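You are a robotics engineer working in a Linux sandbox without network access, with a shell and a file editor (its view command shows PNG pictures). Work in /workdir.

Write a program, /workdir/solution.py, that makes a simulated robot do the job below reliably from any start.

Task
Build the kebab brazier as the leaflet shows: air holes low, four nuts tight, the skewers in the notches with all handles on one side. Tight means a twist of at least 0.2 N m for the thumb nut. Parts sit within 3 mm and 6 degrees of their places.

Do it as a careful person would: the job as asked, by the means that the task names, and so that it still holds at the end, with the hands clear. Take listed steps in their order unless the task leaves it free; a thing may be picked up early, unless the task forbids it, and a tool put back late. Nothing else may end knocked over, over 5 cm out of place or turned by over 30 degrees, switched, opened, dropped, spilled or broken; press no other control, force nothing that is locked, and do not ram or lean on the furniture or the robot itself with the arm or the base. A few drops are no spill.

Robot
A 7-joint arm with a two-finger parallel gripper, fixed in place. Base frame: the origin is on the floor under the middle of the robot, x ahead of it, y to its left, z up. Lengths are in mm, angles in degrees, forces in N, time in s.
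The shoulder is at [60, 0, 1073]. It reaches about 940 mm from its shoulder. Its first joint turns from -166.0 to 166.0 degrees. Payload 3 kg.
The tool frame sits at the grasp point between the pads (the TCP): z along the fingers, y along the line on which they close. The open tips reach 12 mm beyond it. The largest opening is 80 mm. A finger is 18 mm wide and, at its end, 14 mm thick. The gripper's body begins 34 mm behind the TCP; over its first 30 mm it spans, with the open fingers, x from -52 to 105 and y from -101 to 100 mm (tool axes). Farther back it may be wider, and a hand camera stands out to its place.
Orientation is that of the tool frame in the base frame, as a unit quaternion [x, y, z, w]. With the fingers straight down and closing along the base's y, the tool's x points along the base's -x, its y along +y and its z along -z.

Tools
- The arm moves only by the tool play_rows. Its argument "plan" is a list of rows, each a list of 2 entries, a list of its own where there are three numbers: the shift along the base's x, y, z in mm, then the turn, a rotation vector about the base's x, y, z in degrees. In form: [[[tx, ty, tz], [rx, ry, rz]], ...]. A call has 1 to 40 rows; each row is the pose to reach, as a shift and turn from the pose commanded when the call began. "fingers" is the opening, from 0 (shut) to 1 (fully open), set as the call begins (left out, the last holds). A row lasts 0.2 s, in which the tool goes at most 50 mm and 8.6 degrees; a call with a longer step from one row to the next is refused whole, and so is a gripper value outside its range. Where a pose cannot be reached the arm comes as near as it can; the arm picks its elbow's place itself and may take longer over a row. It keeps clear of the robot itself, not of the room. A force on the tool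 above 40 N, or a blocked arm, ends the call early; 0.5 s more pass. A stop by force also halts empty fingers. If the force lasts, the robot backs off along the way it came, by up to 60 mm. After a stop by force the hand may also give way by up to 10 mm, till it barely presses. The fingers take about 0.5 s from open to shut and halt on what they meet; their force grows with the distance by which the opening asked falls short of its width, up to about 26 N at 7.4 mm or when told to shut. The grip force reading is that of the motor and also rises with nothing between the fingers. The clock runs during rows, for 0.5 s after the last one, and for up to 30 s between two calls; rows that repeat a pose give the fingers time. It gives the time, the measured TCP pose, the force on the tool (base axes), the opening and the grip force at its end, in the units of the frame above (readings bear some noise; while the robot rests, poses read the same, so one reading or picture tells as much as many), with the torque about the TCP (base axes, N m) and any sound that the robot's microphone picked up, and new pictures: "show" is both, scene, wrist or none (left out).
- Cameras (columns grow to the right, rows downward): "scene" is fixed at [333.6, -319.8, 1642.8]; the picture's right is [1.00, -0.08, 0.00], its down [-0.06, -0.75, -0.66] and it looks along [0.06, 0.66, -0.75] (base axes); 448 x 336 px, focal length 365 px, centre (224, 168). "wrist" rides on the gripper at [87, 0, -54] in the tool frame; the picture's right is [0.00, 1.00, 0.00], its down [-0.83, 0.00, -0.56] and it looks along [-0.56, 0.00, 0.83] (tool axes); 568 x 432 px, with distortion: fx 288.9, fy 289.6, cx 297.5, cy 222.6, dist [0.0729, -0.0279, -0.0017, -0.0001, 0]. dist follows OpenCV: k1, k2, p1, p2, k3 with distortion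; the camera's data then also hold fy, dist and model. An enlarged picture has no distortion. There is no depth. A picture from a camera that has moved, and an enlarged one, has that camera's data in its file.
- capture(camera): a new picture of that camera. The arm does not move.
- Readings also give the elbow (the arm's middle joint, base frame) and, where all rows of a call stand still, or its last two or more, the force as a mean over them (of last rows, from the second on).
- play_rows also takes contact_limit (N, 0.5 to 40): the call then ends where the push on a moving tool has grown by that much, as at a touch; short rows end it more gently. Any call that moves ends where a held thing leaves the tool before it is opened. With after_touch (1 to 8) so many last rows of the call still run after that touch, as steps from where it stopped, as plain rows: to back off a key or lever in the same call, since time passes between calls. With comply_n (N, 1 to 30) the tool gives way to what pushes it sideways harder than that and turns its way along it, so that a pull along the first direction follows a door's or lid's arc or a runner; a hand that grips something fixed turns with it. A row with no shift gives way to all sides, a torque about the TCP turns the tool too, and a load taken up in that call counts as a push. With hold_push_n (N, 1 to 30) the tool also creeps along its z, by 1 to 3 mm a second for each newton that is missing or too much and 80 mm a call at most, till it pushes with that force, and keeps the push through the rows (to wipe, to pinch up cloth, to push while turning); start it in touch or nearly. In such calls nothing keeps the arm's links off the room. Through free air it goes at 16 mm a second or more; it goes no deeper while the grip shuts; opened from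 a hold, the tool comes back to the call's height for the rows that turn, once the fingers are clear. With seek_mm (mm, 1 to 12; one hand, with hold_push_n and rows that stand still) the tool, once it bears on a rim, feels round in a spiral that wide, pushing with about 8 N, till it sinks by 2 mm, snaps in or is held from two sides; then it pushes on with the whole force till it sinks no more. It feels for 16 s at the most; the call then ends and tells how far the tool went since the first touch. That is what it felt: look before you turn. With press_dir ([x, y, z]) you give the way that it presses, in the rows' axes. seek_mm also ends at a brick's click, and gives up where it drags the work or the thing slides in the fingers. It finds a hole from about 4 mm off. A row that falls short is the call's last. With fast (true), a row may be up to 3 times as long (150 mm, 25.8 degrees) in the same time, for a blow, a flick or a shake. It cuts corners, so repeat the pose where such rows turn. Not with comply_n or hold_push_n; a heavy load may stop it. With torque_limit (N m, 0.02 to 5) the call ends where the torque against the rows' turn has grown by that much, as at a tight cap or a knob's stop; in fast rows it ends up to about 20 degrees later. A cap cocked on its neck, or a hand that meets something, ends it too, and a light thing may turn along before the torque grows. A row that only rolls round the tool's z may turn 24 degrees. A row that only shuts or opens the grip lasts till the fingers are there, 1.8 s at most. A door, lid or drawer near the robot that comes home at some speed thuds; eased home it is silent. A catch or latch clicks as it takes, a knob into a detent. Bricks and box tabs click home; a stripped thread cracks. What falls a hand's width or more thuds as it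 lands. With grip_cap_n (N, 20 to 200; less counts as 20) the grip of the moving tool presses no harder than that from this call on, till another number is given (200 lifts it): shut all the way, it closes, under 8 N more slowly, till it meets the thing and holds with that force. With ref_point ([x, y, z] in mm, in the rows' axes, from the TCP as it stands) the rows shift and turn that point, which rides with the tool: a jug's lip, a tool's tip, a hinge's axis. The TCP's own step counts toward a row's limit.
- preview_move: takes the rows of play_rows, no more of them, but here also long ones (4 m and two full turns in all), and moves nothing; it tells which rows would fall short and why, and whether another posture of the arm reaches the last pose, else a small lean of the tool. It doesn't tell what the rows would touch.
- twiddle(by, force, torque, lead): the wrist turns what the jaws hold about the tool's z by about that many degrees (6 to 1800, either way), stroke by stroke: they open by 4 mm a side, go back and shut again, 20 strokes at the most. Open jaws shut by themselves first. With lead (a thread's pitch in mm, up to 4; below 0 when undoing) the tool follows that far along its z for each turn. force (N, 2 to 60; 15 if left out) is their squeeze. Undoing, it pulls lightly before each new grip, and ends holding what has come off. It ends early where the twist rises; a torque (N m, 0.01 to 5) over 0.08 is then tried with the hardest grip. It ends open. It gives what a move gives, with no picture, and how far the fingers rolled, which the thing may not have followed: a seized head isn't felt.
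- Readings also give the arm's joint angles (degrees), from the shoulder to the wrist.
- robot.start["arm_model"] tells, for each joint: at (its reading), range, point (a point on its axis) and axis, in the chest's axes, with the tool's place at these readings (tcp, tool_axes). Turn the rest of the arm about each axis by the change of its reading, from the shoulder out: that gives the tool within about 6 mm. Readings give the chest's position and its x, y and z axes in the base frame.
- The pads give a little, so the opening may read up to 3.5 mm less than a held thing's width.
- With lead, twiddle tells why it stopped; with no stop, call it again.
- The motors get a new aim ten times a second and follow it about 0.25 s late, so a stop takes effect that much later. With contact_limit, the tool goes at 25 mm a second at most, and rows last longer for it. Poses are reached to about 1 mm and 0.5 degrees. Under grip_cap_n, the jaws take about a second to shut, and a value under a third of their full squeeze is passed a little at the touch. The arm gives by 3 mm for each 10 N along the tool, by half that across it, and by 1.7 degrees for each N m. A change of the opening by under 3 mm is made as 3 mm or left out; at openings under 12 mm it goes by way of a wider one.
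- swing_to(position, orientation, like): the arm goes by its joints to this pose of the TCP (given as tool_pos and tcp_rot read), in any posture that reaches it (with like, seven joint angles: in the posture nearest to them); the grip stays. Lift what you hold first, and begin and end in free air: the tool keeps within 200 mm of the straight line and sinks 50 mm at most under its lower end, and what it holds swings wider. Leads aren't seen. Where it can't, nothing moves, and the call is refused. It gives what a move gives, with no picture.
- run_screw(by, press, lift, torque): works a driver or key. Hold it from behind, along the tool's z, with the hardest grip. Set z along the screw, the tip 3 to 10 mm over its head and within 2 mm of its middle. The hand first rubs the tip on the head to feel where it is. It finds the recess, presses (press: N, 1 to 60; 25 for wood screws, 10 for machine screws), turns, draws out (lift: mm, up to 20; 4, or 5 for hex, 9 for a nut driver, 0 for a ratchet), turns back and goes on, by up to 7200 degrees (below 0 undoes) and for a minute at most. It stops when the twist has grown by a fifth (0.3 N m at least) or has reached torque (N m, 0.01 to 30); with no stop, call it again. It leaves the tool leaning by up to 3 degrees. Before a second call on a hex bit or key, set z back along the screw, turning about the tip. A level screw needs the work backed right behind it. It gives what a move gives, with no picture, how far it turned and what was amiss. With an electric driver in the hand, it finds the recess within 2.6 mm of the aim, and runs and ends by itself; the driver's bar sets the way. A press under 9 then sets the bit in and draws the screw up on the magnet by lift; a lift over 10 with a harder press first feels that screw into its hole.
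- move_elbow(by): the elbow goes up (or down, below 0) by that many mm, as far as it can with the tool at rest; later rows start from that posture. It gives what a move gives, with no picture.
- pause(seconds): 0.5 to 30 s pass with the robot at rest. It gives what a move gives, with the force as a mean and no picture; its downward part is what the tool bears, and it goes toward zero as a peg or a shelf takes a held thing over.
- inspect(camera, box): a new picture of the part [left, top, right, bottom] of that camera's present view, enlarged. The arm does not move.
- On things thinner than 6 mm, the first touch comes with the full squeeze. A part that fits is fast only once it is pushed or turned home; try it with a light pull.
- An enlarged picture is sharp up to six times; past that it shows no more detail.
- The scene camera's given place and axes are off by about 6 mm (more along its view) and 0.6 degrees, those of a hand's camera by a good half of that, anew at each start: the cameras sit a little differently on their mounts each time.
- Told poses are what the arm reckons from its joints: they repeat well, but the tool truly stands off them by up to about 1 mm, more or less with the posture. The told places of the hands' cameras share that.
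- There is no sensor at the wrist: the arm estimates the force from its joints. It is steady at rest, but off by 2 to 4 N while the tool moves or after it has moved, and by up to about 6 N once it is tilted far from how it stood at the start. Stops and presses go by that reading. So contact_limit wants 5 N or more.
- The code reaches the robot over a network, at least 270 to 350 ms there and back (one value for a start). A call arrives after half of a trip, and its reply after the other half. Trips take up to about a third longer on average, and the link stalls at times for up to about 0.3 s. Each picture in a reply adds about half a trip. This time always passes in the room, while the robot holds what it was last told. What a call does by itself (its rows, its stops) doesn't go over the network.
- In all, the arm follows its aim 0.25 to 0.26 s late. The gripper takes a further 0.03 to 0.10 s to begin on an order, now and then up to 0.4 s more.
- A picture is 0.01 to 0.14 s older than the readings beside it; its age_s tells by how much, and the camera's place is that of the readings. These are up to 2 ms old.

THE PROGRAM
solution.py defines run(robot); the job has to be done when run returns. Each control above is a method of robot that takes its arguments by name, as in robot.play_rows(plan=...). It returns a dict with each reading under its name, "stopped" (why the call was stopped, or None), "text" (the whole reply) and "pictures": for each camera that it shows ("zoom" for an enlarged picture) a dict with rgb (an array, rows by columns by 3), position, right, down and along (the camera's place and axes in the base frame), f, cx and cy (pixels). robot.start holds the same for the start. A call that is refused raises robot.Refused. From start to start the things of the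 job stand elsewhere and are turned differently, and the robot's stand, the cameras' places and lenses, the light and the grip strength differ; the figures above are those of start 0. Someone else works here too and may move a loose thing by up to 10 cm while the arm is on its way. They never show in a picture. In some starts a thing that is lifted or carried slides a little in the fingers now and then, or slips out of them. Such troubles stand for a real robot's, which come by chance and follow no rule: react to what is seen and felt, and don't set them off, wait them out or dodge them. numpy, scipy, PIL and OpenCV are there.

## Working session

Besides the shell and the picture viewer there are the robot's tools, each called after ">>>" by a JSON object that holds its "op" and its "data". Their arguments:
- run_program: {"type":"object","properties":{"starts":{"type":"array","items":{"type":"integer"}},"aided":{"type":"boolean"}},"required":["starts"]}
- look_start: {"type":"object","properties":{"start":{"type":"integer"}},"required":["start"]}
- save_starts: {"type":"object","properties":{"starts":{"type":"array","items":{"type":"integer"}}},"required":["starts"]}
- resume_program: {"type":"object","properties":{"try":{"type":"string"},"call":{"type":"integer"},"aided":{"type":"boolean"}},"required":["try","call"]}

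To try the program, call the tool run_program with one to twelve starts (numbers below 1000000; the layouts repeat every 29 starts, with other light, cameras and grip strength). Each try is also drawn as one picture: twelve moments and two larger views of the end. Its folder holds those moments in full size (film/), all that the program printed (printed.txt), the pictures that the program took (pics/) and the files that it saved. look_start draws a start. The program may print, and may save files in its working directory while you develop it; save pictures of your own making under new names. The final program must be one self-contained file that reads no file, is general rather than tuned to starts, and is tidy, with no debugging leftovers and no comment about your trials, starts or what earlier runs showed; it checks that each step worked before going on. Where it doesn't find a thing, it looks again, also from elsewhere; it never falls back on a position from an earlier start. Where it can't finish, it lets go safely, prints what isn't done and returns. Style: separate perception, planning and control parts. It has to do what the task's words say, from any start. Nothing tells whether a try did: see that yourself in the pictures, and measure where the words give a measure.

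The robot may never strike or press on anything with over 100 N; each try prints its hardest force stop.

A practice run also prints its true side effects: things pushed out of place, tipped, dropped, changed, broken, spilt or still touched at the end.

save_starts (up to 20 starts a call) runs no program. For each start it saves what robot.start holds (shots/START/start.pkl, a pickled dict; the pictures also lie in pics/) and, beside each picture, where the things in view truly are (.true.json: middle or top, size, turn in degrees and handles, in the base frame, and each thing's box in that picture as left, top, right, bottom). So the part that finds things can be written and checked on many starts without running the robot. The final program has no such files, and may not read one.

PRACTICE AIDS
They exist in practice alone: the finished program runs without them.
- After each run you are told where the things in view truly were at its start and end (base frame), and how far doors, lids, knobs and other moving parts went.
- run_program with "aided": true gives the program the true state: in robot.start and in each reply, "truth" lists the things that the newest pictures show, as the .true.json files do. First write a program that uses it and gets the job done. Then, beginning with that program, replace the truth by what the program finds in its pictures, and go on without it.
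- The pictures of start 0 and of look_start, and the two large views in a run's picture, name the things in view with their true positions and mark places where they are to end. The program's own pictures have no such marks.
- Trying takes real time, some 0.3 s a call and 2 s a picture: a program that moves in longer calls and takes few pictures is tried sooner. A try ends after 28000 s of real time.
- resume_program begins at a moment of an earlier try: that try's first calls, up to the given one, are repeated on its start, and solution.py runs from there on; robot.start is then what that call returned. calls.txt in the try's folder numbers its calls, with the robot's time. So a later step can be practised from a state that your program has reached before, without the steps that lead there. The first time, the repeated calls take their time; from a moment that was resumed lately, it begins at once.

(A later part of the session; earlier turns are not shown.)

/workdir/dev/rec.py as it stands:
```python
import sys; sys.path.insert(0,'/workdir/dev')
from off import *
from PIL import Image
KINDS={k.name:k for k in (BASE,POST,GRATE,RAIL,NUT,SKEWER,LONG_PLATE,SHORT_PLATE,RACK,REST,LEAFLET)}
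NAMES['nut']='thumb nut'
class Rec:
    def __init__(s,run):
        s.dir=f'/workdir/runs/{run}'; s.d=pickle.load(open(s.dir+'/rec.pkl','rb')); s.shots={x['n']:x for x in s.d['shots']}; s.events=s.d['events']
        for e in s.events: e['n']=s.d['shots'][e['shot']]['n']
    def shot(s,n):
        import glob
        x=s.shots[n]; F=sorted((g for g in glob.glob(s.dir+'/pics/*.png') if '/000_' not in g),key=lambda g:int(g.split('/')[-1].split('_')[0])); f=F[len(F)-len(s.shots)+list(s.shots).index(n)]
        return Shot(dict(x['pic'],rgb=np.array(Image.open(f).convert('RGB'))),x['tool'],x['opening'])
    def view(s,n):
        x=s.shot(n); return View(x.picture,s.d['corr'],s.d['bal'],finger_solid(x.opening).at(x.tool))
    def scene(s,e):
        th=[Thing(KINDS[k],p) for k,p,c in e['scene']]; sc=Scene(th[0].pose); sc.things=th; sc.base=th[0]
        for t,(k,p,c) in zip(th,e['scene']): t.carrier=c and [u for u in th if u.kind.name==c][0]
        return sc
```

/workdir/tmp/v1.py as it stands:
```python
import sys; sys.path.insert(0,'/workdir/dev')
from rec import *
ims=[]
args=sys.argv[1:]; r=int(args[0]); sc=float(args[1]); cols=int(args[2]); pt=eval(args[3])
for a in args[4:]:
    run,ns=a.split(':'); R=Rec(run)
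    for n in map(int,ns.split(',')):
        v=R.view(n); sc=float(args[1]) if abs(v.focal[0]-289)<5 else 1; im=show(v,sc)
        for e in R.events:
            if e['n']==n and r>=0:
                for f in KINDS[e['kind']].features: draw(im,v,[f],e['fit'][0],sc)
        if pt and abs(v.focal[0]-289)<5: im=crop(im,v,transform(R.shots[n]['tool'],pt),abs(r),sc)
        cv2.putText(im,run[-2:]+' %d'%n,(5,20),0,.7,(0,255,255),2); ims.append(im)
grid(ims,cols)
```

>>> {"op": "run_program", "data": {"starts": [3,7,0,10,5,11,15,18], "aided": true}}

```text
start 3: the program ran to its end; ended at 405 s after 234 calls; force stops 0; side effects: manghal side2 is still touched; picture: runs/025_start3/film.png
truly, at the start (base frame, mm): corner post middle [105.0, 503.0, 771.0], turned 134.0 degrees; corner post middle [385.0, 354.0, 771.0], turned 38.0 degrees; corner post middle [531.0, 156.0, 771.0], turned -106.0 degrees; corner post middle [393.0, 430.0, 771.0], turned 93.0 degrees; long plate middle [359.0, 748.0, 775.0], turned -53.0 degrees; short plate middle [287.0, 773.0, 775.0], turned -53.0 degrees; notched rail middle [123.0, 553.0, 749.0], turned -42.0 degrees; long plate middle [392.0, 774.0, 775.0], turned -53.0 degrees; short plate middle [364.0, 672.0, 775.0], turned -53.0 degrees; notched rail middle [222.0, 529.0, 749.0], turned -49.0 degrees; coal grate middle [300.0, 612.0, 766.0], turned 131.0 degrees; short skewer middle [792.0, 83.0, 746.0], turned 124.0 degrees; short skewer middle [613.0, 294.0, 746.0], turned -34.0 degrees; short skewer middle [770.0, 316.0, 764.0], turned -53.0 degrees; short skewer middle [756.0, 198.0, 764.0], turned -45.0 degrees; short skewer middle [787.0, 167.0, 764.0], turned -45.0 degrees
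truly, at the end (base frame, mm): corner post middle [402.0, 495.0, 789.0], turned 45.0 degrees; corner post middle [479.0, 573.0, 789.0], turned -134.0 degrees; corner post middle [564.0, 331.0, 789.0], turned -46.0 degrees; corner post middle [642.0, 409.0, 789.0], turned 134.0 degrees; long plate middle [482.0, 416.0, 819.0], turned -46.0 degrees; short plate middle [286.0, 773.0, 775.0], turned -53.0 degrees; notched rail middle [123.0, 553.0, 749.0], turned -42.0 degrees; long plate middle [553.0, 498.0, 905.0], turned -45.0 degrees; short plate middle [363.0, 671.0, 775.0], turned -53.0 degrees; notched rail middle [222.0, 529.0, 749.0], turned -49.0 degrees; coal grate middle [300.0, 612.0, 766.0], turned 131.0 degrees; short skewer middle [792.0, 83.0, 746.0], turned 124.0 degrees; short skewer middle [613.0, 294.0, 746.0], turned -34.0 degrees; short skewer middle [770.0, 316.0, 764.0], turned -53.0 degrees; short skewer middle [756.0, 198.0, 764.0], turned -45.0 degrees; short skewer middle [787.0, 167.0, 764.0], turned -45.0 degrees
Not done: the long plate does not go in

start 7: the program ran to its end; ended at 456 s after 284 calls; force stops 0; side effects: manghal rail2 is still touched; picture: runs/025_start7/film.png
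truly, at the start (base frame, mm): corner post middle [122.0, 743.0, 771.0], turned -62.0 degrees; corner post middle [444.0, 221.0, 771.0], turned 30.0 degrees; corner post middle [409.0, 351.0, 771.0], turned -118.0 degrees; corner post middle [490.0, 254.0, 771.0], turned 102.0 degrees; long plate middle [371.0, 701.0, 775.0], turned -55.0 degrees; short plate middle [300.0, 729.0, 775.0], turned -55.0 degrees; notched rail middle [102.0, 535.0, 749.0], turned 138.0 degrees; long plate middle [405.0, 725.0, 775.0], turned -55.0 degrees; short plate middle [374.0, 625.0, 775.0], turned -55.0 degrees; notched rail middle [164.0, 565.0, 749.0], turned -49.0 degrees; coal grate middle [253.0, 611.0, 766.0], turned -42.0 degrees; short skewer middle [719.0, 312.0, 764.0], turned -52.0 degrees; short skewer middle [865.0, 128.0, 746.0], turned -41.0 degrees; short skewer middle [774.0, 243.0, 764.0], turned -52.0 degrees; short skewer middle [803.0, 308.0, 766.0], turned 127.0 degrees; short skewer middle [844.0, 221.0, 764.0], turned 122.0 degrees
truly, at the end (base frame, mm): corner post middle [565.0, 330.0, 789.0], turned -135.0 degrees; corner post middle [642.0, 409.0, 789.0], turned -45.0 degrees; corner post middle [480.0, 572.0, 789.0], turned -46.0 degrees; corner post middle [401.0, 494.0, 789.0], turned 46.0 degrees; long plate middle [483.0, 414.0, 788.0], turned -45.0 degrees; short plate middle [442.0, 533.0, 788.0], turned -135.0 degrees; notched rail middle [102.0, 535.0, 749.0], turned 138.0 degrees; long plate middle [561.0, 491.0, 788.0], turned -45.0 degrees; short plate middle [604.0, 371.0, 788.0], turned -135.0 degrees; notched rail middle [562.0, 490.0, 858.0], turned -45.0 degrees; coal grate middle [522.0, 452.0, 784.0], turned -45.0 degrees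; short skewer middle [719.0, 312.0, 764.0], turned -52.0 degrees; short skewer middle [865.0, 128.0, 746.0], turned -41.0 degrees; short skewer middle [774.0, 243.0, 764.0], turned -52.0 degrees; short skewer middle [803.0, 308.0, 766.0], turned 127.0 degrees; short skewer middle [844.0, 221.0, 764.0], turned 122.0 degrees
Not done: the rail does not go in

start 0: the program ran to its end; ended at 380 s after 221 calls; force stops 0; side effects: manghal side2 is still touched; picture: runs/025_start0/film.png
truly, at the start (base frame, mm): corner post middle [287.0, 336.0, 771.0], turned -158.0 degrees; corner post middle [423.0, 654.0, 771.0], turned -127.0 degrees; corner post middle [183.0, 349.0, 771.0], turned -143.0 degrees; corner post middle [464.0, 529.0, 771.0], turned 22.0 degrees; long plate middle [212.0, 778.0, 775.0], turned -50.0 degrees; short plate middle [139.0, 800.0, 775.0], turned -50.0 degrees; notched rail middle [4.0, 521.0, 749.0], turned -48.0 degrees; long plate middle [244.0, 805.0, 775.0], turned -50.0 degrees; short plate middle [222.0, 702.0, 775.0], turned -50.0 degrees; notched rail middle [51.0, 549.0, 749.0], turned -47.0 degrees; coal grate middle [103.0, 623.0, 766.0], turned -36.0 degrees; short skewer middle [498.0, 275.0, 764.0], turned -46.0 degrees; short skewer middle [696.0, 111.0, 746.0], turned -28.0 degrees; short skewer middle [592.0, 257.0, 764.0], turned -47.0 degrees; short skewer middle [623.0, 225.0, 764.0], turned -47.0 degrees; short skewer middle [653.0, 193.0, 764.0], turned -47.0 degrees
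truly, at the end (base frame, mm): corner post middle [423.0, 331.0, 789.0], turned -136.0 degrees; corner post middle [337.0, 572.0, 789.0], turned 135.0 degrees; corner post middle [260.0, 494.0, 789.0], turned -134.0 degrees; corner post middle [500.0, 408.0, 789.0], turned 48.0 degrees; long plate middle [343.0, 413.0, 788.0], turned -45.0 degrees; short plate middle [139.0, 800.0, 775.0], turned -50.0 degrees; notched rail middle [4.0, 521.0, 749.0], turned -48.0 degrees; long plate middle [429.0, 485.0, 872.0], turned -45.0 degrees; short plate middle [221.0, 702.0, 775.0], turned -50.0 degrees; notched rail middle [51.0, 549.0, 749.0], turned -47.0 degrees; coal grate middle [103.0, 623.0, 766.0], turned -36.0 degrees; short skewer middle [498.0, 275.0, 764.0], turned -46.0 degrees; short skewer middle [696.0, 111.0, 746.0], turned -28.0 degrees; short skewer middle [592.0, 257.0, 764.0], turned -47.0 degrees; short skewer middle [623.0, 225.0, 764.0], turned -47.0 degrees; short skewer middle [653.0, 193.0, 764.0], turned -47.0 degrees
Not done: the long plate does not go in

start 10: the program ran to its end; ended at 379 s after 226 calls; force stops 0; side effects: manghal side2 is still touched; picture: runs/025_start10/film.png
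truly, at the start (base frame, mm): corner post middle [457.0, 560.0, 771.0], turned 115.0 degrees; corner post middle [656.0, 512.0, 771.0], turned -118.0 degrees; corner post middle [502.0, 288.0, 771.0], turned -165.0 degrees; corner post middle [680.0, 473.0, 771.0], turned 61.0 degrees; long plate middle [386.0, 709.0, 775.0], turned -50.0 degrees; short plate middle [313.0, 731.0, 775.0], turned -50.0 degrees; notched rail middle [273.0, 383.0, 749.0], turned 139.0 degrees; long plate middle [418.0, 736.0, 775.0], turned -50.0 degrees; short plate middle [395.0, 633.0, 775.0], turned -50.0 degrees; notched rail middle [227.0, 510.0, 749.0], turned -45.0 degrees; coal grate middle [285.0, 559.0, 766.0], turned -49.0 degrees; short skewer middle [850.0, 217.0, 766.0], turned 144.0 degrees; short skewer middle [740.0, 224.0, 764.0], turned -41.0 degrees; short skewer middle [792.0, 13.0, 746.0], turned 131.0 degrees; short skewer middle [639.0, 260.0, 746.0], turned -49.0 degrees; short skewer middle [840.0, 138.0, 764.0], turned -41.0 degrees
truly, at the end (base frame, mm): corner post middle [515.0, 536.0, 789.0], turned -51.0 degrees; corner post middle [438.0, 459.0, 789.0], turned 135.0 degrees; corner post middle [600.0, 296.0, 789.0], turned -136.0 degrees; corner post middle [678.0, 373.0, 789.0], turned -45.0 degrees; long plate middle [519.0, 379.0, 788.0], turned -45.0 degrees; short plate middle [313.0, 731.0, 775.0], turned -50.0 degrees; notched rail middle [273.0, 383.0, 749.0], turned 139.0 degrees; long plate middle [592.0, 462.0, 882.0], turned -45.0 degrees; short plate middle [395.0, 632.0, 775.0], turned -50.0 degrees; notched rail middle [227.0, 510.0, 749.0], turned -45.0 degrees; coal grate middle [285.0, 559.0, 766.0], turned -49.0 degrees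; short skewer middle [850.0, 217.0, 766.0], turned 144.0 degrees; short skewer middle [740.0, 224.0, 764.0], turned -41.0 degrees; short skewer middle [792.0, 13.0, 746.0], turned 131.0 degrees; short skewer middle [639.0, 260.0, 746.0], turned -49.0 degrees; short skewer middle [840.0, 138.0, 764.0], turned -41.0 degrees
Not done: the long plate does not go in

start 5: the program ran to its end; ended at 944 s after 554 calls; force stops 0; side effects: none; picture: runs/025_start5/film.png
truly, at the start (base frame, mm): corner post middle [319.0, 316.0, 771.0], turned 151.0 degrees; corner post middle [497.0, 580.0, 771.0], turned 99.0 degrees; corner post middle [585.0, 288.0, 771.0], turned 129.0 degrees; corner post middle [591.0, 483.0, 771.0], turned -68.0 degrees; long plate middle [309.0, 712.0, 775.0], turned -59.0 degrees; short plate middle [240.0, 745.0, 775.0], turned -59.0 degrees; notched rail middle [90.0, 496.0, 749.0], turned -44.0 degrees; long plate middle [345.0, 733.0, 775.0], turned -59.0 degrees; short plate middle [306.0, 635.0, 775.0], turned -59.0 degrees; notched rail middle [177.0, 480.0, 749.0], turned -45.0 degrees; coal grate middle [191.0, 629.0, 766.0], turned -46.0 degrees; short skewer middle [664.0, 264.0, 764.0], turned -34.0 degrees; short skewer middle [513.0, 72.0, 746.0], turned -149.0 degrees; short skewer middle [738.0, 259.0, 764.0], turned 130.0 degrees; short skewer middle [773.0, 190.0, 764.0], turned -34.0 degrees; short skewer middle [855.0, 133.0, 746.0], turned 116.0 degrees
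truly, at the end (base frame, mm): corner post middle [530.0, 296.0, 789.0], turned -136.0 degrees; corner post middle [444.0, 537.0, 789.0], turned -135.0 degrees; corner post middle [608.0, 375.0, 789.0], turned 136.0 degrees; corner post middle [366.0, 458.0, 789.0], turned -134.0 degrees; long plate middle [448.0, 379.0, 788.0], turned -45.0 degrees; short plate middle [404.0, 497.0, 788.0], turned 45.0 degrees; notched rail middle [448.0, 377.0, 829.0], turned -45.0 degrees; long plate middle [526.0, 456.0, 788.0], turned -45.0 degrees; short plate middle [570.0, 336.0, 788.0], turned -135.0 degrees; notched rail middle [527.0, 455.0, 829.0], turned -45.0 degrees; coal grate middle [487.0, 417.0, 784.0], turned -45.0 degrees; short skewer middle [445.0, 428.0, 829.0], turned -45.0 degrees; short skewer middle [496.0, 372.0, 829.0], turned -45.0 degrees; short skewer middle [417.0, 455.0, 829.0], turned -45.0 degrees; short skewer middle [472.0, 401.0, 829.0], turned -45.0 degrees; short skewer middle [523.0, 345.0, 829.0], turned -45.0 degrees

start 11: the program ran to its end; ended at 903 s after 560 calls; force stops 0; side effects: none; picture: runs/025_start11/film.png
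truly, at the start (base frame, mm): corner post middle [409.0, 271.0, 771.0], turned 82.0 degrees; corner post middle [524.0, 172.0, 771.0], turned -107.0 degrees; corner post middle [451.0, 643.0, 771.0], turned 103.0 degrees; corner post middle [678.0, 482.0, 771.0], turned 85.0 degrees; long plate middle [326.0, 748.0, 775.0], turned -24.0 degrees; short plate middle [251.0, 736.0, 775.0], turned -24.0 degrees; notched rail middle [143.0, 533.0, 749.0], turned -47.0 degrees; long plate middle [343.0, 787.0, 775.0], turned -24.0 degrees; short plate middle [368.0, 684.0, 775.0], turned -24.0 degrees; notched rail middle [188.0, 558.0, 749.0], turned -48.0 degrees; coal grate middle [240.0, 615.0, 766.0], turned -45.0 degrees; short skewer middle [698.0, 345.0, 764.0], turned -55.0 degrees; short skewer middle [786.0, 297.0, 764.0], turned 128.0 degrees; short skewer middle [789.0, 85.0, 746.0], turned -58.0 degrees; short skewer middle [774.0, 237.0, 764.0], turned -55.0 degrees; short skewer middle [799.0, 201.0, 764.0], turned -55.0 degrees
truly, at the end (base frame, mm): corner post middle [565.0, 331.0, 789.0], turned -45.0 degrees; corner post middle [401.0, 493.0, 789.0], turned 135.0 degrees; corner post middle [479.0, 571.0, 789.0], turned 46.0 degrees; corner post middle [642.0, 409.0, 789.0], turned 135.0 degrees; long plate middle [482.0, 412.0, 788.0], turned -45.0 degrees; short plate middle [440.0, 532.0, 788.0], turned 45.0 degrees; notched rail middle [483.0, 412.0, 829.0], turned -45.0 degrees; long plate middle [600.0, 529.0, 741.0], turned -46.0 degrees; short plate middle [604.0, 371.0, 788.0], turned -135.0 degrees; notched rail middle [562.0, 490.0, 829.0], turned -45.0 degrees; coal grate middle [522.0, 452.0, 784.0], turned -45.0 degrees;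 short skewer middle [558.0, 379.0, 829.0], turned -45.0 degrees; short skewer middle [506.0, 436.0, 829.0], turned -45.0 degrees; short skewer middle [533.0, 409.0, 829.0], turned -45.0 degrees; short skewer middle [452.0, 489.0, 829.0], turned -45.0 degrees; short skewer middle [480.0, 463.0, 829.0], turned -45.0 degrees

start 15: the program ran to its end; ended at 506 s after 271 calls; force stops 0; side effects: none; picture: runs/025_start15/film.png
truly, at the start (base frame, mm): corner post middle [666.0, 585.0, 771.0], turned 39.0 degrees; corner post middle [652.0, 539.0, 771.0], turned 25.0 degrees; corner post middle [504.0, 366.0, 771.0], turned 0.0 degrees; corner post middle [496.0, 281.0, 771.0], turned 128.0 degrees; long plate middle [409.0, 735.0, 775.0], turned -22.0 degrees; short plate middle [334.0, 720.0, 775.0], turned -22.0 degrees; notched rail middle [180.0, 546.0, 749.0], turned -37.0 degrees; long plate middle [425.0, 774.0, 775.0], turned -22.0 degrees; short plate middle [452.0, 672.0, 775.0], turned -22.0 degrees; notched rail middle [230.0, 577.0, 749.0], turned -44.0 degrees; coal grate middle [253.0, 663.0, 766.0], turned -44.0 degrees; short skewer middle [678.0, 354.0, 764.0], turned -42.0 degrees; short skewer middle [711.0, 325.0, 764.0], turned -42.0 degrees; short skewer middle [744.0, 295.0, 764.0], turned -42.0 degrees; short skewer middle [777.0, 266.0, 764.0], turned -42.0 degrees; short skewer middle [856.0, 98.0, 746.0], turned -67.0 degrees
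truly, at the end (base frame, mm): corner post middle [678.0, 444.0, 789.0], turned 135.0 degrees; corner post middle [437.0, 530.0, 789.0], turned -135.0 degrees; corner post middle [600.0, 366.0, 789.0], turned 136.0 degrees; long plate middle [393.0, 697.0, 775.0], turned -23.0 degrees; short plate middle [320.0, 685.0, 775.0], turned -23.0 degrees; notched rail middle [180.0, 546.0, 749.0], turned -37.0 degrees; long plate middle [411.0, 738.0, 775.0], turned -23.0 degrees; short plate middle [438.0, 636.0, 775.0], turned -23.0 degrees; notched rail middle [230.0, 577.0, 749.0], turned -44.0 degrees; coal grate middle [246.0, 653.0, 766.0], turned -44.0 degrees; short skewer middle [678.0, 354.0, 764.0], turned -42.0 degrees; short skewer middle [711.0, 325.0, 764.0], turned -42.0 degrees; short skewer middle [744.0, 295.0, 764.0], turned -42.0 degrees; short skewer middle [777.0, 266.0, 764.0], turned -42.0 degrees; short skewer middle [856.0, 98.0, 746.0], turned -67.0 degrees; thumb nut middle [542.0, 246.0, 753.0], turned 155.0 degrees
Not done: the long plate is not where it was

start 18: the program ran to its end; ended at 411 s after 215 calls; force stops 0; side effects: none; picture: runs/025_start18/film.png
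truly, at the start (base frame, mm): corner post middle [475.0, 769.0, 771.0], turned 8.0 degrees; corner post middle [620.0, 626.0, 771.0], turned 62.0 degrees; corner post middle [421.0, 583.0, 771.0], turned -104.0 degrees; corner post middle [505.0, 266.0, 771.0], turned 51.0 degrees; long plate middle [361.0, 746.0, 775.0], turned -45.0 degrees; short plate middle [286.0, 762.0, 775.0], turned -45.0 degrees; notched rail middle [168.0, 545.0, 749.0], turned -46.0 degrees; long plate middle [391.0, 775.0, 775.0], turned -45.0 degrees; short plate middle [376.0, 671.0, 775.0], turned -45.0 degrees; notched rail middle [214.0, 608.0, 749.0], turned -45.0 degrees; coal grate middle [275.0, 648.0, 766.0], turned -44.0 degrees; short skewer middle [706.0, 373.0, 764.0], turned -56.0 degrees; short skewer middle [730.0, 337.0, 764.0], turned -56.0 degrees; short skewer middle [755.0, 300.0, 764.0], turned -56.0 degrees; short skewer middle [780.0, 264.0, 764.0], turned -56.0 degrees; short skewer middle [803.0, 130.0, 746.0], turned -86.0 degrees
truly, at the end (base frame, mm): corner post middle [515.0, 606.0, 789.0], turned -45.0 degrees; corner post middle [678.0, 444.0, 789.0], turned 135.0 degrees; corner post middle [437.0, 530.0, 789.0], turned -135.0 degrees; corner post middle [600.0, 367.0, 789.0], turned 45.0 degrees; long plate middle [355.0, 739.0, 775.0], turned -45.0 degrees; short plate middle [281.0, 756.0, 775.0], turned -46.0 degrees; notched rail middle [168.0, 545.0, 749.0], turned -46.0 degrees; long plate middle [518.0, 448.0, 788.0], turned -45.0 degrees; short plate middle [368.0, 663.0, 775.0], turned -45.0 degrees; notched rail middle [214.0, 608.0, 749.0], turned -45.0 degrees; coal grate middle [275.0, 648.0, 766.0], turned -44.0 degrees;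 short skewer middle [717.0, 160.0, 746.0], turned -90.0 degrees; short skewer middle [730.0, 337.0, 764.0], turned -56.0 degrees; short skewer middle [755.0, 300.0, 764.0], turned -56.0 degrees; short skewer middle [780.0, 264.0, 764.0], turned -56.0 degrees; short skewer middle [803.0, 130.0, 746.0], turned -86.0 degrees
Not done: no long plate can be taken
```

```bash
cd /workdir; for s in 0 10; do echo "== $s"; awk '/PLAN.*long plate/{c++} c>=2' runs/025_start$s/out.txt | head -24 | cut -c1-140; done; echo == 3;  awk '/PLAN.*long plate/{c++} c>=1' runs/025_start3/out.txt | head -34 | cut -c1-140
```

```text
== 0
 272 PLAN #154 long plate [-347.  153.    5.] -> base [ 0. 55. 18.] (x27 z54 y0 r0 p-6) cost 6 open 23.0 16.0
 278   see #157 long plate 123/139 [ 0.  -0.1  0.   0. ] ERR [-0.5  0.5 -0.4] yaw 0.4 tilt 0/0
 280   see #159 long plate 157/188 [-0.1  0.3  0.  -0. ] ERR [-0.4  0.8 -0.4] yaw 0.4 tilt 0/0
 286   grasped 2.4
 294   base #167 70/83 [-0.2 -0.6  0.3]
 296   held #169 343/349 [  0.5  -0.7 -10.7  -0.7  -1.    0. ] ERR [ 0.9 -0.4 10.6] yaw 0.5 tilt 1/0
 301   lower 6 gap -2.9 F [ 2.7  0.7 -1.1] o 2.4 
 301   held #172 328/333 [-0.  -0.3 -0.4 -0.1 -0.3  0.2] ERR [ 1.1 -0.  11.3] yaw 0.4 tilt 0/1
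 305   lower 6 gap 11.2 F [ 4.  -0.9 -1.4] o 2.4 stopped in row 9: the force on
 307   lower 11 gap 10.9 F [ 2.9  1.  -2.2] o 2.4 stopped in row 2: the force on
 310   held #177 343/347 [-0.   0.1  0.6  0.2 -0.4 -0.2] ERR [ 0.5  0.7 10.4] yaw 0.4 tilt 0/1
 315   lower 6 gap -3.2 F [ 2.1  1.3 -1.3] o 2.4 
 315   held #180 309/314 [-0.1  0.  -0.3 -0.1 -0.3  0. ] ERR [ 0.7 -0.1 10.6] yaw 0.4 tilt 0/2
 318   lower 6 gap 10.6 F [ 3.3  0.7 -2.8] o 2.4 stopped in row 9: the force on
 320   lower 11 gap 10.8 F [ 3.5  0.7 -2.2] o 2.4 stopped in row 3: the force on
 323   held #185 340/344 [-0.   0.   0.3 -0.  -0.5 -0. ] ERR [ 0.5  0.4 10.3] yaw 0.3 tilt 0/1
 328   lower 6 gap -3.1 F [ 2.2  0.6 -2.1] o 2.4 
 328   held #188 295/300 [-0.  -0.1 -0.3  0.  -0.2  0. ] ERR [ 0.3  0.5 10.7] yaw 0.2 tilt 0/1
 332   lower 6 gap 10.1 F [3.6 0.1 0.7] o 2.4 stopped in row 9: the force on
 333   lower 11 gap 10.1 F [2.7 0.7 0.8] o 2.4 stopped in row 3: the force on
 336   held #193 334/339 [-0.1  0.1  0.1  0.  -0.6 -0.1] ERR [ 0.5  0.5 10.6] yaw 0.3 tilt 0/1
 341   lower 6 gap 15.7 F [ 4.3  0.  -3.3] o 2.4 stopped in row 5: the force on
 341   held #196 330/334 [-0.1 -0.1  0.1 -0.  -1.4  0.1] ERR [ 0.5  0.4 10. ] yaw 0.0 tilt 2/2
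 342   lower 6 gap 70.9 F [ 3.1  0.6 -2.8] o 2.4 stopped in row 2: the force on
== 10
 275 PLAN #159 long plate [-323.  127.    5.] -> base [-0. 55. 18.] (x27 z54 y0 r0 p-6) cost 6 open 23.0 16.0
 280   see #162 long plate 122/140 [-0.9 -0.6  0.   0. ] ERR [ 1.4 -0.9 -0.2] yaw -0.1 tilt 0/0
 282   see #164 long plate 118/176 [ 0.  -0.1  0.   0. ] ERR [ 1.3 -1.  -0.2] yaw -0.1 tilt 0/0
 288   grasped 2.3
 295   base #172 62/84 [-0.2  0.3  0.2]
 297   held #174 243/245 [ 1.3 -0.5 -7.6 -0.4 -1.4  0. ] ERR [ 2.4 -1.7  8.2] yaw -0.2 tilt 2/0
 302   lower 6 gap -2.9 F [ 1.8  0.1 -1.7] o 2.3 
 302   held #177 212/214 [-0.2 -0.1 -1.  -0.1 -0.6  0.1] ERR [ 1.8 -1.9  9.3] yaw 0.1 tilt 1/1
 306   lower 6 gap 7.3 F [ 2.9 -0.6 -1.8] o 2.3 stopped in row 9: the force on
 307   lower 11 gap 7.2 F [ 1.8  1.2 -2.2] o 2.3 stopped in row 3: the force on
 310   held #182 250/252 [ 0.  -0.1  0.9  0.1 -0.6  0.1] ERR [ 2.7 -1.9  7.6] yaw -0.3 tilt 1/1
 315   lower 6 gap -2.7 F [ 0.8  0.1 -0.3] o 2.3 
 315   held #185 214/216 [-0.   0.1 -0.7 -0.1 -0.6 -0. ] ERR [ 1.6 -1.4  9.2] yaw -0.2 tilt 1/1
 319   lower 6 gap 7.4 F [ 3.  -1.1 -0.9] o 2.3 stopped in row 9: the force on
 320   lower 11 gap 7.3 F [ 1.6  0.2 -1.2] o 2.3 stopped in row 3: the force on
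 323   held #190 246/248 [-0.   0.2  0.6  0.1 -0.1 -0.2] ERR [ 2.2 -1.3  7.7] yaw -0.0 tilt 0/1
 328   lower 6 gap -3.2 F [ 1.6 -0.3 -2.6] o 2.3 
 328   held #193 204/207 [-0.1 -0.2 -0.8 -0.  -0.5  0.1] ERR [ 2.3 -1.4  8.8] yaw -0.2 tilt 1/1
 332   lower 6 gap 7.2 F [ 2.   0.  -2.2] o 2.3 stopped in row 9: the force on
 333   lower 11 gap 7.3 F [ 0.6  0.1 -1.2] o 2.3 stopped in row 3: the force on
 336   held #198 248/250 [-0.   0.3  0.6 -0.  -0.4 -0.1] ERR [ 1.4 -1.7  8.1] yaw -0.1 tilt 0/1
 340   lower 6 gap 13.1 F [ 2.3  0.1 -2.5] o 2.3 stopped in row 5: the force on
 340   held #201 249/251 [ 0.2 -0.2 -0.7  0.1 -1.2  0.1] ERR [ 1.9 -2.1  8.3] yaw -0.2 tilt 2/1
 342   lower 6 gap 67.4 F [ 4.9 -2.  -2.7] o 2.3 stopped in row 3: the force on
== 3
 224 PLAN #120 long plate [-324.   94.    5.] -> base [  0. -55.  18.] (x27 z54 y0 r0 p0) cost 2 open 23.0 16.0
 229   see #123 long plate 124/140 [1.2 0.1 0.  0. ] ERR [ 0.5 -1.3  0.4] yaw 0.3 tilt 0/0
 231   see #125 long plate 149/184 [ 0.   0.1  0.  -0. ] ERR [ 0.5 -1.2  0.4] yaw 0.3 tilt 0/0
 237   grasped 2.6
 245   base #133 82/83 [-0.3 -0.1 -0.2]
 247   held #135 180/248 [-0.9  0.4  6.9 -1.3  5.  -0.2] ERR [ 1.2 -2.5 -8.7] yaw 0.4 tilt 5/0
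 252   lower 6 gap -2.7 F [-0.6 -0.4 -1.8] o 2.6 
 252   held #138 183/229 [ 0.1 -0.   1.1  0.   0.8 -0. ] ERR [  1.3  -1.8 -10.8] yaw -0.1 tilt 1/5
 255   lower 6 gap 36.8 F [-0.2 -0.5 -1.8] o 2.6 stopped in row 5: the force on
 257   lower 11 gap 15.1 F [-0.3  0.8 -0.6] o 2.6 stopped in row 5: the force on
 260   held #143 217/241 [ 0.2  0.1  3.2 -0.1 -9.9 -0. ] ERR [  0.2  -0.9 -15.3] yaw 0.4 tilt 9/18
 265   lower 6 gap -2.7 F [-2.   0.5 -2.1] o 2.6 
 265   held #146 226/230 [ 0.1 -0.  -1.   0.1 -1.2  0. ] ERR [  1.3  -1.8 -12.8] yaw 0.1 tilt 1/8
 269   lower 6 gap 11.4 F [-2.4 -0.6 -0.7] o 2.6 stopped in row 8: the force on
 271   lower 11 gap 11.0 F [-4.3 -0.2 -0.8] o 2.6 stopped in row 2: the force on
 274   held #151 217/227 [-3.1  0.2 13.6  0.4  1.  -0.1] ERR [  2.9  -3.5 -32.2] yaw 0.3 tilt 1/17
 278   lower 6 gap -3.2 F [-2.2 -0.1 -2.8] o 2.6 
 278   held #154 217/228 [ 0.4  0.2 -1.3 -0.3 -1.1 -0.2] ERR [  1.7  -2.9 -30.9] yaw 0.4 tilt 1/18
 283   lower 6 gap -2.3 F [-2.3  1.3 -0.9] o 2.6 
 286   inspect ERR [  0.5  -1.7 -84.6] yaw 0.9 tilt 0/18
 286   see #158 long plate 27/150 [ 0.   0.8  0.  -0.5] ERR [  1.1  -2.2 -30.6] yaw 0.4 tilt 0/18
 286 SETBACK #158 the long plate did not stay in place [482.5 413.3 788.4]
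 307   missing []
 307 PLAN #171 long plate [-319.  136.    5.] -> base [ 0. 55. 18.] (x36 z54 y0 r0 p-6) cost 13 open 23.0 16.0
 314   see #174 long plate 115/135 [-0.5  0.2  0.  -0. ] ERR [-0.1  0.6  0.4] yaw 0.3 tilt 0/0
 316   see #176 long plate 134/163 [ 0.3 -0.2  0.  -0. ] ERR [-0.1  0.2  0.4] yaw 0.3 tilt 0/0
 322   grasped 2.6
 329   base #184 69/85 [-0.6  0.5 -0.1]
 331   held #186 233/233 [ 0.1 -0.   0.6 -0.   0.1  0.1] ERR [0.1 0.4 0.1] yaw -0.2 tilt 0/0
 336   lower 6 gap -2.8 F [-2.4  0.3 -3. ] o 2.2 
 336   held #189 192/192 [-0.4 -0.1  1.8  0.1  3.1  0. ] ERR [0.2 0.2 0.9] yaw -0.2 tilt 3/4
 339   held #192 231/231 [ 0.1  0.   0.7 -0.   0.4  0. ] ERR [ 0.3  0.7 -0.4] yaw -0.2 tilt 0/0
 344   lower 6 gap -0.6 F [ 1.1 -3.6  1.5] o 2.6 
 344   held #195 207/212 [ 0.   0.2 -0.4 -0.1 -1.4 -0.1] ERR [0.4 0.4 0.3] yaw -0.2 tilt 2/1
```

```bash
cd /workdir; python3 tmp/v1.py 1 1 3 None 025_start0:169,167 025_start10:174 025_start3:135,186,133
```

```text
(no output)
```

View /workdir/tmp/a.png

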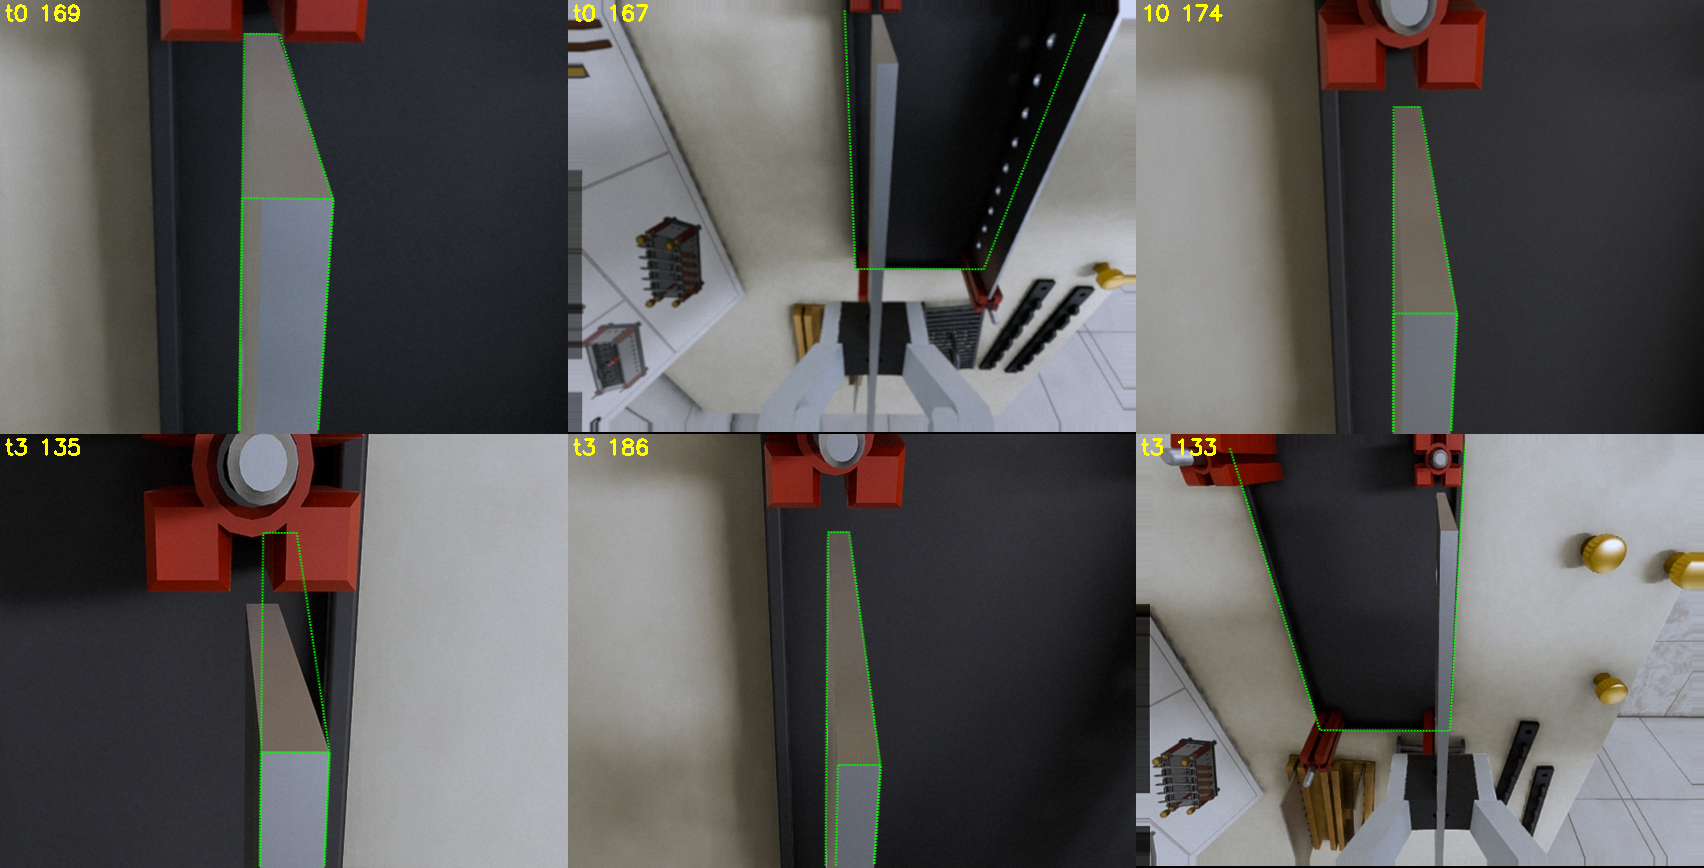

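```bash
cd /workdir; echo == 7; awk '/PLAN.*rail/{c++} c>=1' runs/025_start7/out.txt | head -22 | cut -c1-140; echo == 11;  awk '/PLAN.*long plate/{c++} c>=1' runs/025_start11/out.txt | head -42 | cut -c1-140; echo == 15; awk '/PLAN.*long plate/{c++} c>=1' runs/025_start15/out.txt | head -14 | cut -c1-140; echo == 18; grep "PLAN\|SETB\|missing\|STOP" runs/025_start18/out.txt | cut -c1-140;  for s in 5 11; do echo == $s; grep "SETB\|STOP\|SOUND\|lower 11" runs/025_start$s/out.txt | cut -c1-140; done
```

```text
== 7
 380 PLAN #229 rail [-333. -172.    0.] -> base [ 0. 55. 80.] (x0 z20 y0 r0 p0) cost 2 open 26.0 19.0
 385   see #232 rail 145/145 [ 0.5 -0.4  0.   0. ] ERR [0.6 1.4 0.4] yaw -0.2 tilt 0/0
 388   see #234 rail 197/197 [ 0.3  0.2  0.  -0. ] ERR [0.3 1.5 0.4] yaw -0.2 tilt 0/0
 394   grasped 6.0
 401   base #242 0/0 [0. 0. 0.]
 404   held #244 273/337 [-0.9  0.2 -0.3  0.2 -0.3 -0.1] ERR [-1.4  1.6  0.7] yaw 0.2 tilt 0/0
 408   lower 6 gap 7.5 F [-3.9 -0.4 -1.7] o 6.0 stopped in row 6: the force on
 409   lower 11 gap 7.5 F [-2.8  0.3 -1.4] o 6.0 stopped in row 3: the force on
 412   held #250 277/332 [ 0.2 -0.  -0.3  0.1 -0.5 -0. ] ERR [-0.9  0.9  1.1] yaw 0.2 tilt 1/0
 416   lower 6 gap 7.7 F [-1.3  0.4 -0.6] o 6.0 stopped in row 6: the force on
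 417   lower 11 gap 7.7 F [ 0.   0.7 -2.1] o 6.0 stopped in row 3: the force on
 420   held #256 276/335 [ 0.2  0.  -0.2  0.  -0.8 -0. ] ERR [-1.3  0.8  1.3] yaw 0.1 tilt 1/0
 423   lower 6 gap 19.9 F [-1.6 -1.1 -1.4] o 6.0 stopped in row 4: the force on
 425   lower 11 gap 19.9 F [-1.2 -1.1 -0.8] o 6.0 stopped in row 3: the force on
 427   held #262 272/333 [ 0.2 -0.1  0.1  0.  -0.7  0.1] ERR [-0.9  1.2  0.9] yaw 0.0 tilt 1/0
 430   lower 6 gap 19.5 F [-1.6 -0.8  0.7] o 6.0 stopped in row 3: the force on
 432   lower 11 gap 19.5 F [-3.  -0.3  0.7] o 6.0 stopped in row 3: the force on
 434   held #268 271/329 [ 0.1 -0.  -0.2 -0.  -0.5 -0. ] ERR [-0.9  1.1  1. ] yaw 0.1 tilt 1/0
 438   lower 6 gap 19.6 F [-0.5 -0.3 -0.7] o 6.0 stopped in row 4: the force on
 439   lower 11 gap 13.9 F [-1.1 -0.1 -0.2] o 6.0 stopped in row 3: the force on
 442   held #274 277/333 [-0.6 -0.   0.1  0.   2.2  0. ] ERR [-1.3  1.7  1.2] yaw 0.1 tilt 2/3
 445   lower 6 gap 19.9 F [-2.3  0.2 -1. ] o 6.0 stopped in row 4: the force on
== 11
 213 PLAN #120 long plate [-348.   71.    5.] -> rack [-340.   53.    5.] (x0 z38 y0 r0 p0) cost 14 open 18.0 16.0
 219   see #123 long plate 126/154 [-0.   0.6  0.   0.1] ERR [0.3 0.1 0. ] yaw 0.5 tilt 0/0
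 222   see #125 long plate 183/206 [ 0.   0.3  0.  -0.1] ERR [0.4 0.3 0. ] yaw 0.4 tilt 0/0
 227   grasped 2.4
 233 PLAN #131 long plate [-341.   54.    5.] -> base [  0. -55.  18.] (x27 z54 y0 r0 p0) cost 0 open 18.0 16.0
 237   see #134 long plate 125/141 [ 1.5 -1.   0.  -0. ] ERR [ 1.5 -0.6  0. ] yaw 0.3 tilt 0/0
 239   see #136 long plate 134/183 [-0.6  0.3  0.   0.1] ERR [ 1.1 -0.1  0. ] yaw 0.4 tilt 0/0
 245   grasped 2.4
 252   base #144 153/153 [-0.5 -0.4 -0.1]
 254   held #146 233/233 [-0.8  0.1 -0.8 -0.   0.  -0. ] ERR [ 0.5 -0.3  0.7] yaw 0.2 tilt 0/0
 259   lower 6 gap -2.3 F [ 0.8  0.7 -1.2] o 2.4 
 259   held #149 220/251 [ 2.2  0.8 -7.5  0.6  1.9  0.2] ERR [ 2.2 -3.1  7.1] yaw 0.1 tilt 2/0
 263   lower 6 gap 0.5 F [ 0.5 -1.8  2.4] o 2.4 
 267   inspect ERR [  0.2  -0.5 -52. ] yaw -0.0 tilt 0/0
 267   see #153 long plate 78/154 [-0.   0.2  0.   0.3] ERR [0.3 0.7 0. ] yaw 0.3 tilt 0/0
 267 PLAN #153 long plate [-356.   93.    5.] -> base [ 0. 55. 18.] (x27 z54 y0 r0 p0) cost 8 open 23.0 16.0
 272   see #156 long plate 120/140 [-0.1  1.3  0.   0. ] ERR [ 0.5 -0.2  0. ] yaw 0.4 tilt 0/0
 274   see #158 long plate 159/185 [ 0.1 -0.1  0.  -0. ] ERR [ 0.6 -0.3  0. ] yaw 0.4 tilt 0/0
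 280   grasped 2.4
 288   base #166 22/23 [-1.1  0.2  0. ]
 291   held #168 247/248 [-0.1  0.1 -1.  -0.1 -0.1  0. ] ERR [ 0.6 -0.7  1.6] yaw -0.2 tilt 0/0
 295   lower 6 gap -2.3 F [ 0.  -0.4 -1.5] o 2.4 
 295   held #171 197/207 [-0.3  0.  -4.9  1.9 -3.6 -0.1] ERR [-0.   1.   7.5] yaw -0.0 tilt 4/0
 299   held #174 225/256 [-0.1  0.2 -0.1  0.  -0.1 -0.1] ERR [-0.8  1.8  7.5] yaw -0.1 tilt 0/4
 303   lower 6 gap 12.3 F [-4.1  1.6 -0.3] o 2.4 stopped in row 5: the force on
 303   held #177 213/248 [-0.2  0.  -0.9 -0.   0.5  0. ] ERR [-1.5  1.7  9. ] yaw -0.1 tilt 0/5
 305   lower 6 gap 62.1 F [-4.6 -1.6 -3.2] o 2.4 stopped in row 4: the force on
 307   lower 11 gap 45.0 F [-5.5 -4.2  0. ] o 2.5 stopped in row 5: the force on
 310   held #182 112/238 [-0.2  0.   3.2  0.5  7.2 -0.2] ERR [-4.   4.4  7.4] yaw 0.2 tilt 7/18
 314   lower 6 gap 7.5 F [-0.5 -1.  -2.6] o 2.4 stopped in row 6: the force on
 314   held #185 120/205 [ 0.1 -0.   3.8  0.3  9.1 -0.1] ERR [-4.1  4.   6.5] yaw 0.1 tilt 9/19
 318   held #188 148/204 [ 1.6  1.1  2.2 -1.4  6.3 -0.3] ERR [-1.  -0.6  2.6] yaw 1.0 tilt 6/10
 322   lower 6 gap 8.4 F [ 0.9 -0.8 -2.4] o 2.4 stopped in row 6: the force on
 322   held #191 256/264 [-0.9 -0.9 -0.8 -0.6 -0.2  0.6] ERR [ 0.  -0.8  1.6] yaw 0.5 tilt 1/1
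 326   lower 6 gap 22.0 F [ 1.6  1.6 -2.7] o 2.4 stopped in row 8: the force on
 327   lower 11 gap 22.0 F [ 1.2  0.8 -0.7] o 2.4 stopped in row 3: the force on
 330   held #196 288/316 [  0.3  -0.7   5.4   1.3 -12.9   0.4] ERR [ 1.8 -0.5 -7. ] yaw -0.3 tilt 13/17
 335   lower 6 gap -2.5 F [-0.7 -0.1 -2.8] o 2.4 
 335   held #199 197/210 [-0.4 -0.1 -0.1  0.1 -1.2 -0. ] ERR [ 1.7 -0.3 -4.9] yaw 0.1 tilt 1/5
 338   lower 6 gap 33.4 F [-0.1 -1.5 -3.2] o 2.4 stopped in row 5: the force on
 340   lower 11 gap 17.2 F [-2.  -2.9  2.5] o 2.4 stopped in row 5: the force on
 343   held #204 243/284 [-1.5 -0.5 21.5 -0.   4.6  0.5] ERR [  6.4  -4.  -35.8] yaw -0.1 tilt 5/16
== 15
 238 PLAN #122 long plate [-280.   70.    5.] -> rack [-264.   33.    5.] (x0 z50 y0 r0 p0) cost 33 open 23.0 16.0
 244   see #125 long plate 128/144 [ 0.   0.3  0.  -0.1] ERR [ 0.6 -0.5 -0.4] yaw -0.3 tilt 0/0
 246   see #127 long plate 168/201 [ 0.  -0.2  0.   0. ] ERR [ 0.5 -0.7 -0.4] yaw -0.3 tilt 0/0
 252   grasped 2.3
 260 PLAN #133 long plate [-265.   34.    5.] -> base [ -0. -55.  18.] (x27 z54 y0 r0 p0) cost 0 open 23.0 16.0
 267   see #136 long plate 36/138 [ 0.1 -2.7  0.   2.1] ERR [ 0.9 -1.1 -0.4] yaw 2.8 tilt 0/6
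 267 SETBACK #136 the long plate is not where it was [394.8 698.4 774.6]
 288   missing []
 288 PLAN #149 long plate [-265.   34.    5.] -> base [ -0. -55.  18.] (x27 z54 y0 r0 p0) cost 0 open 23.0 16.0
 296   see #152 long plate 31/138 [ 0.1 -2.4  0.   2.6] ERR [ 1.  -0.8 -0.4] yaw 3.3 tilt 0/6
 296 SETBACK #152 the long plate is not where it was [394.8 698.4 774.6]
 315   missing []
 315 PLAN #164 long plate [-265.   34.    5.] -> base [ -0. -55.  18.] (x27 z54 y0 r0 p0) cost 0 open 23.0 16.0
 323   see #167 long plate 38/138 [ 0.1 -2.5  0.   2.3] ERR [ 1.  -0.9 -0.4] yaw 3.0 tilt 0/6
== 18
 105 PLAN #57 skewer [185.  25.  24.] -> None [ 345. -121.    6.] (x-70 z8 y0 r0 p-21) cost 23 open 26.0 29.0
 148 PLAN #76 long plate [-321.   44.    5.] -> rack [-322.   34.    5.] (x0 z51 y0 r0 p-13) cost 30 open 18.0 16.0
 170 PLAN #87 post [-165.  -28.    0.] -> base [-115.  -55.   18.] (x0 z54 y0 r0 p0) cost 5 open 42.0 35.0
 205 PLAN #107 post [-54. 142.   0.] -> base [115.  55.  18.] (x0 z56 y0 r0 p-17) cost 6 open 42.0 35.0
 239 PLAN #127 post [ 118. -193.    0.] -> base [115. -55.  18.] (x0 z55 y0 r0 p13) cost 5 open 42.0 35.0
 273 PLAN #147 post [-258.  142.    0.] -> base [-115.   55.   18.] (x0 z59 y0 r0 p38) cost 22 open 42.0 35.0
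 327 PLAN #170 long plate [-321.   35.    5.] -> base [ -0. -55.  18.] (x27 z54 y0 r0 p0) cost 0 open 23.0 16.0
 347   STOP play_rows stopped in row 4: the held thing left the tool; the commanded pose is now the measured one [375.  718.4 821.3]
 347 SETBACK #179 the long plate slipped out [356.2 737.6 797. ]
 369   missing []
 369 PLAN #193 long plate [-321.   77.    5.] -> base [ -0. -55.  18.] (x27 z54 y0 r0 p-6) cost 10 open 23.0 16.0
== 5
 108   lower 11 gap 52.4 F [-2.1 -0.2  0.1] o 21.9 stopped in row 4: the force on
 118   lower 11 gap 48.1 F [-1.3 -4.4  0.5] o 21.9 stopped in row 3: the force on
 126   lower 11 gap 80.4 F [-0.9  0.1  0.6] o 21.9 stopped in row 4: the force on
 135   lower 11 gap 49.2 F [-4.8 -2.6  1.2] o 21.9 stopped in row 7: the force on
 144   lower 11 gap 79.9 F [-1.1 -0.7  0.4] o 21.9 stopped in row 4: the force on
 155   lower 11 gap -0.9 F [-2.7  1.7  2. ] o 21.9 stopped in row 13: the force o
 159 SETBACK #90 the post did not stay in place [366.7 459.4 788.7]
 282   lower 11 gap 35.5 F [-2.5 -0.6 -1.4] o 21.9 stopped in row 4: the force on
 294   lower 11 gap -1.3 F [-5.8 -7.5  3.9] o 21.9 
 409   lower 11 gap 2.5 F [-2.6 -0.6  1.3] o 2.3 stopped in row 11: the force o
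 447   lower 11 gap 2.0 F [ 1.4 -0.5  7.6] o 2.3 
 622 SETBACK #359 the nut did not stay in place [444.4 536.9 845.5]
 867   lower 11 gap 2.1 F [-1.1  0.6  6.9] o 14.6 
 881 SETBACK #518 the skewer is not where it was [852.4 134.7 745.7]
== 11
 208   lower 11 gap -1.0 F [-2.4 -4.6  4.8] o 21.8 
 307   lower 11 gap 45.0 F [-5.5 -4.2  0. ] o 2.5 stopped in row 5: the force on
 327   lower 11 gap 22.0 F [ 1.2  0.8 -0.7] o 2.4 stopped in row 3: the force on
 340   lower 11 gap 17.2 F [-2.  -2.9  2.5] o 2.4 stopped in row 5: the force on
 355 SETBACK #211 the long plate did not stay in place [560.6 490.2 788. ]
 521   lower 11 gap 7.8 F [ 0.6  0.7 -2.4] o 5.9 stopped in row 3: the force on
 561   lower 11 gap -0.0 F [-0.9  2.1  0.5] o 5.9 
 814 SETBACK #500 the skewer lies off its place None
```

```bash
cd /workdir; sed -n '1,32p' runs/025_start5/out.txt | cut -c1-120; python3 tmp/v1.py 1 1 3 None 025_start5:$(grep -o "held #[0-9]*" runs/025_start5/out.txt | head -3 | grep -o "[0-9]*" | paste -sd,),90 025_start7:244,250
```

```text
  60 PLAN #39 post [ 27. 121.   0.] -> base [-115.  -55.   18.] (x0 z54 y0 r0 p6) cost 5 open 42.0 35.0
  83   see #42 post 44/53 [0.7 0.3 0.  0.2] ERR [ 0.2  1.1 -0.3] yaw 0.7 tilt 0/0
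  85   see #44 post 55/91 [-0.9 -0.2  0.  -1.4] ERR [ 0.7  0.3 -0.3] yaw -0.7 tilt 0/0
  91   grasped 21.9
  99   base #52 168/170 [-0.  -0.2 -0.2]
 101   held #54 104/133 [ 1.6 -0.   1.2  0.  -4.6 -0.1] ERR [ 0.7  0.2 -1.3] yaw 0.1 tilt 5/0
 106   lower 6 gap 52.7 F [-1.8  0.8 -3.1] o 21.9 stopped in row 8: the force on
 108   lower 11 gap 52.4 F [-2.1 -0.2  0.1] o 21.9 stopped in row 4: the force on
 111   held #60 110/144 [-0.6 -0.1 -1.2 -0.   1.6  0. ] ERR [ 0.3 -0.  -1.1] yaw -0.3 tilt 2/4
 116   lower 6 gap 49.8 F [-0.7 -3.2 -3.3] o 21.9 stopped in row 8: the force on
 118   lower 11 gap 48.1 F [-1.3 -4.4  0.5] o 21.9 stopped in row 3: the force on
 120   held #66 121/141 [-0.4  0.1 -1.  -0.1  0.6 -0.1] ERR [ 0.6  0.1 -0.2] yaw -0.2 tilt 1/4
 124   lower 6 gap 80.5 F [-0.7  0.2  2.6] o 21.9 stopped in row 5: the force on
 126   lower 11 gap 80.4 F [-0.9  0.1  0.6] o 21.9 stopped in row 4: the force on
 129   held #72 116/140 [-0.3 -0.1 -1.  -0.1  0.5 -0.1] ERR [ 0.2  0.3 -0.5] yaw 0.4 tilt 1/4
 132   lower 6 gap 78.2 F [-1.2  0.3 -2.4] o 21.9 stopped in row 5: the force on
 135   lower 11 gap 49.2 F [-4.8 -2.6  1.2] o 21.9 stopped in row 7: the force on
 138   held #78 121/143 [-0.4 -0.  -1.1 -0.   0.6 -0. ] ERR [ 0.2 -0.  -0.3] yaw 0.3 tilt 1/4
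 142   lower 6 gap 79.9 F [-1.1  0.2  0.3] o 21.9 stopped in row 5: the force on
 144   lower 11 gap 79.9 F [-1.1 -0.7  0.4] o 21.9 stopped in row 4: the force on
 146   held #84 119/141 [-0.5  0.1 -1.2 -0.   1.5 -0.2] ERR [-0.4 -0.2  0. ] yaw 0.4 tilt 1/4
 151   lower 6 gap 66.4 F [-1.7  1.8 -0.7] o 21.9 stopped in row 7: the force on
 155   lower 11 gap -0.9 F [-2.7  1.7  2. ] o 21.9 stopped in row 13: the force o
 159   inspect ERR [ -2.3   1.4 -92.3] yaw -0.2 tilt 0/4
 159   see #90 post 19/55 [1.6 0.2 0.  4. ] ERR [-0.3  0.2 -0.3] yaw 4.9 tilt 0/0
 159 SETBACK #90 the post did not stay in place [366.7 459.4 788.7]
 182   missing []
 182 PLAN #103 post [160. -21.   0.] -> base [115.  55.  18.] (x0 z55 y0 r0 p13) cost 5 open 42.0 35.0
 187   see #106 post 36/49 [-0.2 -0.3  0.  -0.5] ERR [ 0.5  0.4 -0.3] yaw -0.4 tilt 0/0
 190   see #108 post 59/85 [ 0.  -0.2  0.  -0.7] ERR [ 0.7  0.2 -0.3] yaw -1.0 tilt 0/0
 196   grasped 21.9
 202   base #116 116/148 [ 0.6 -0.5 -0.1]
```

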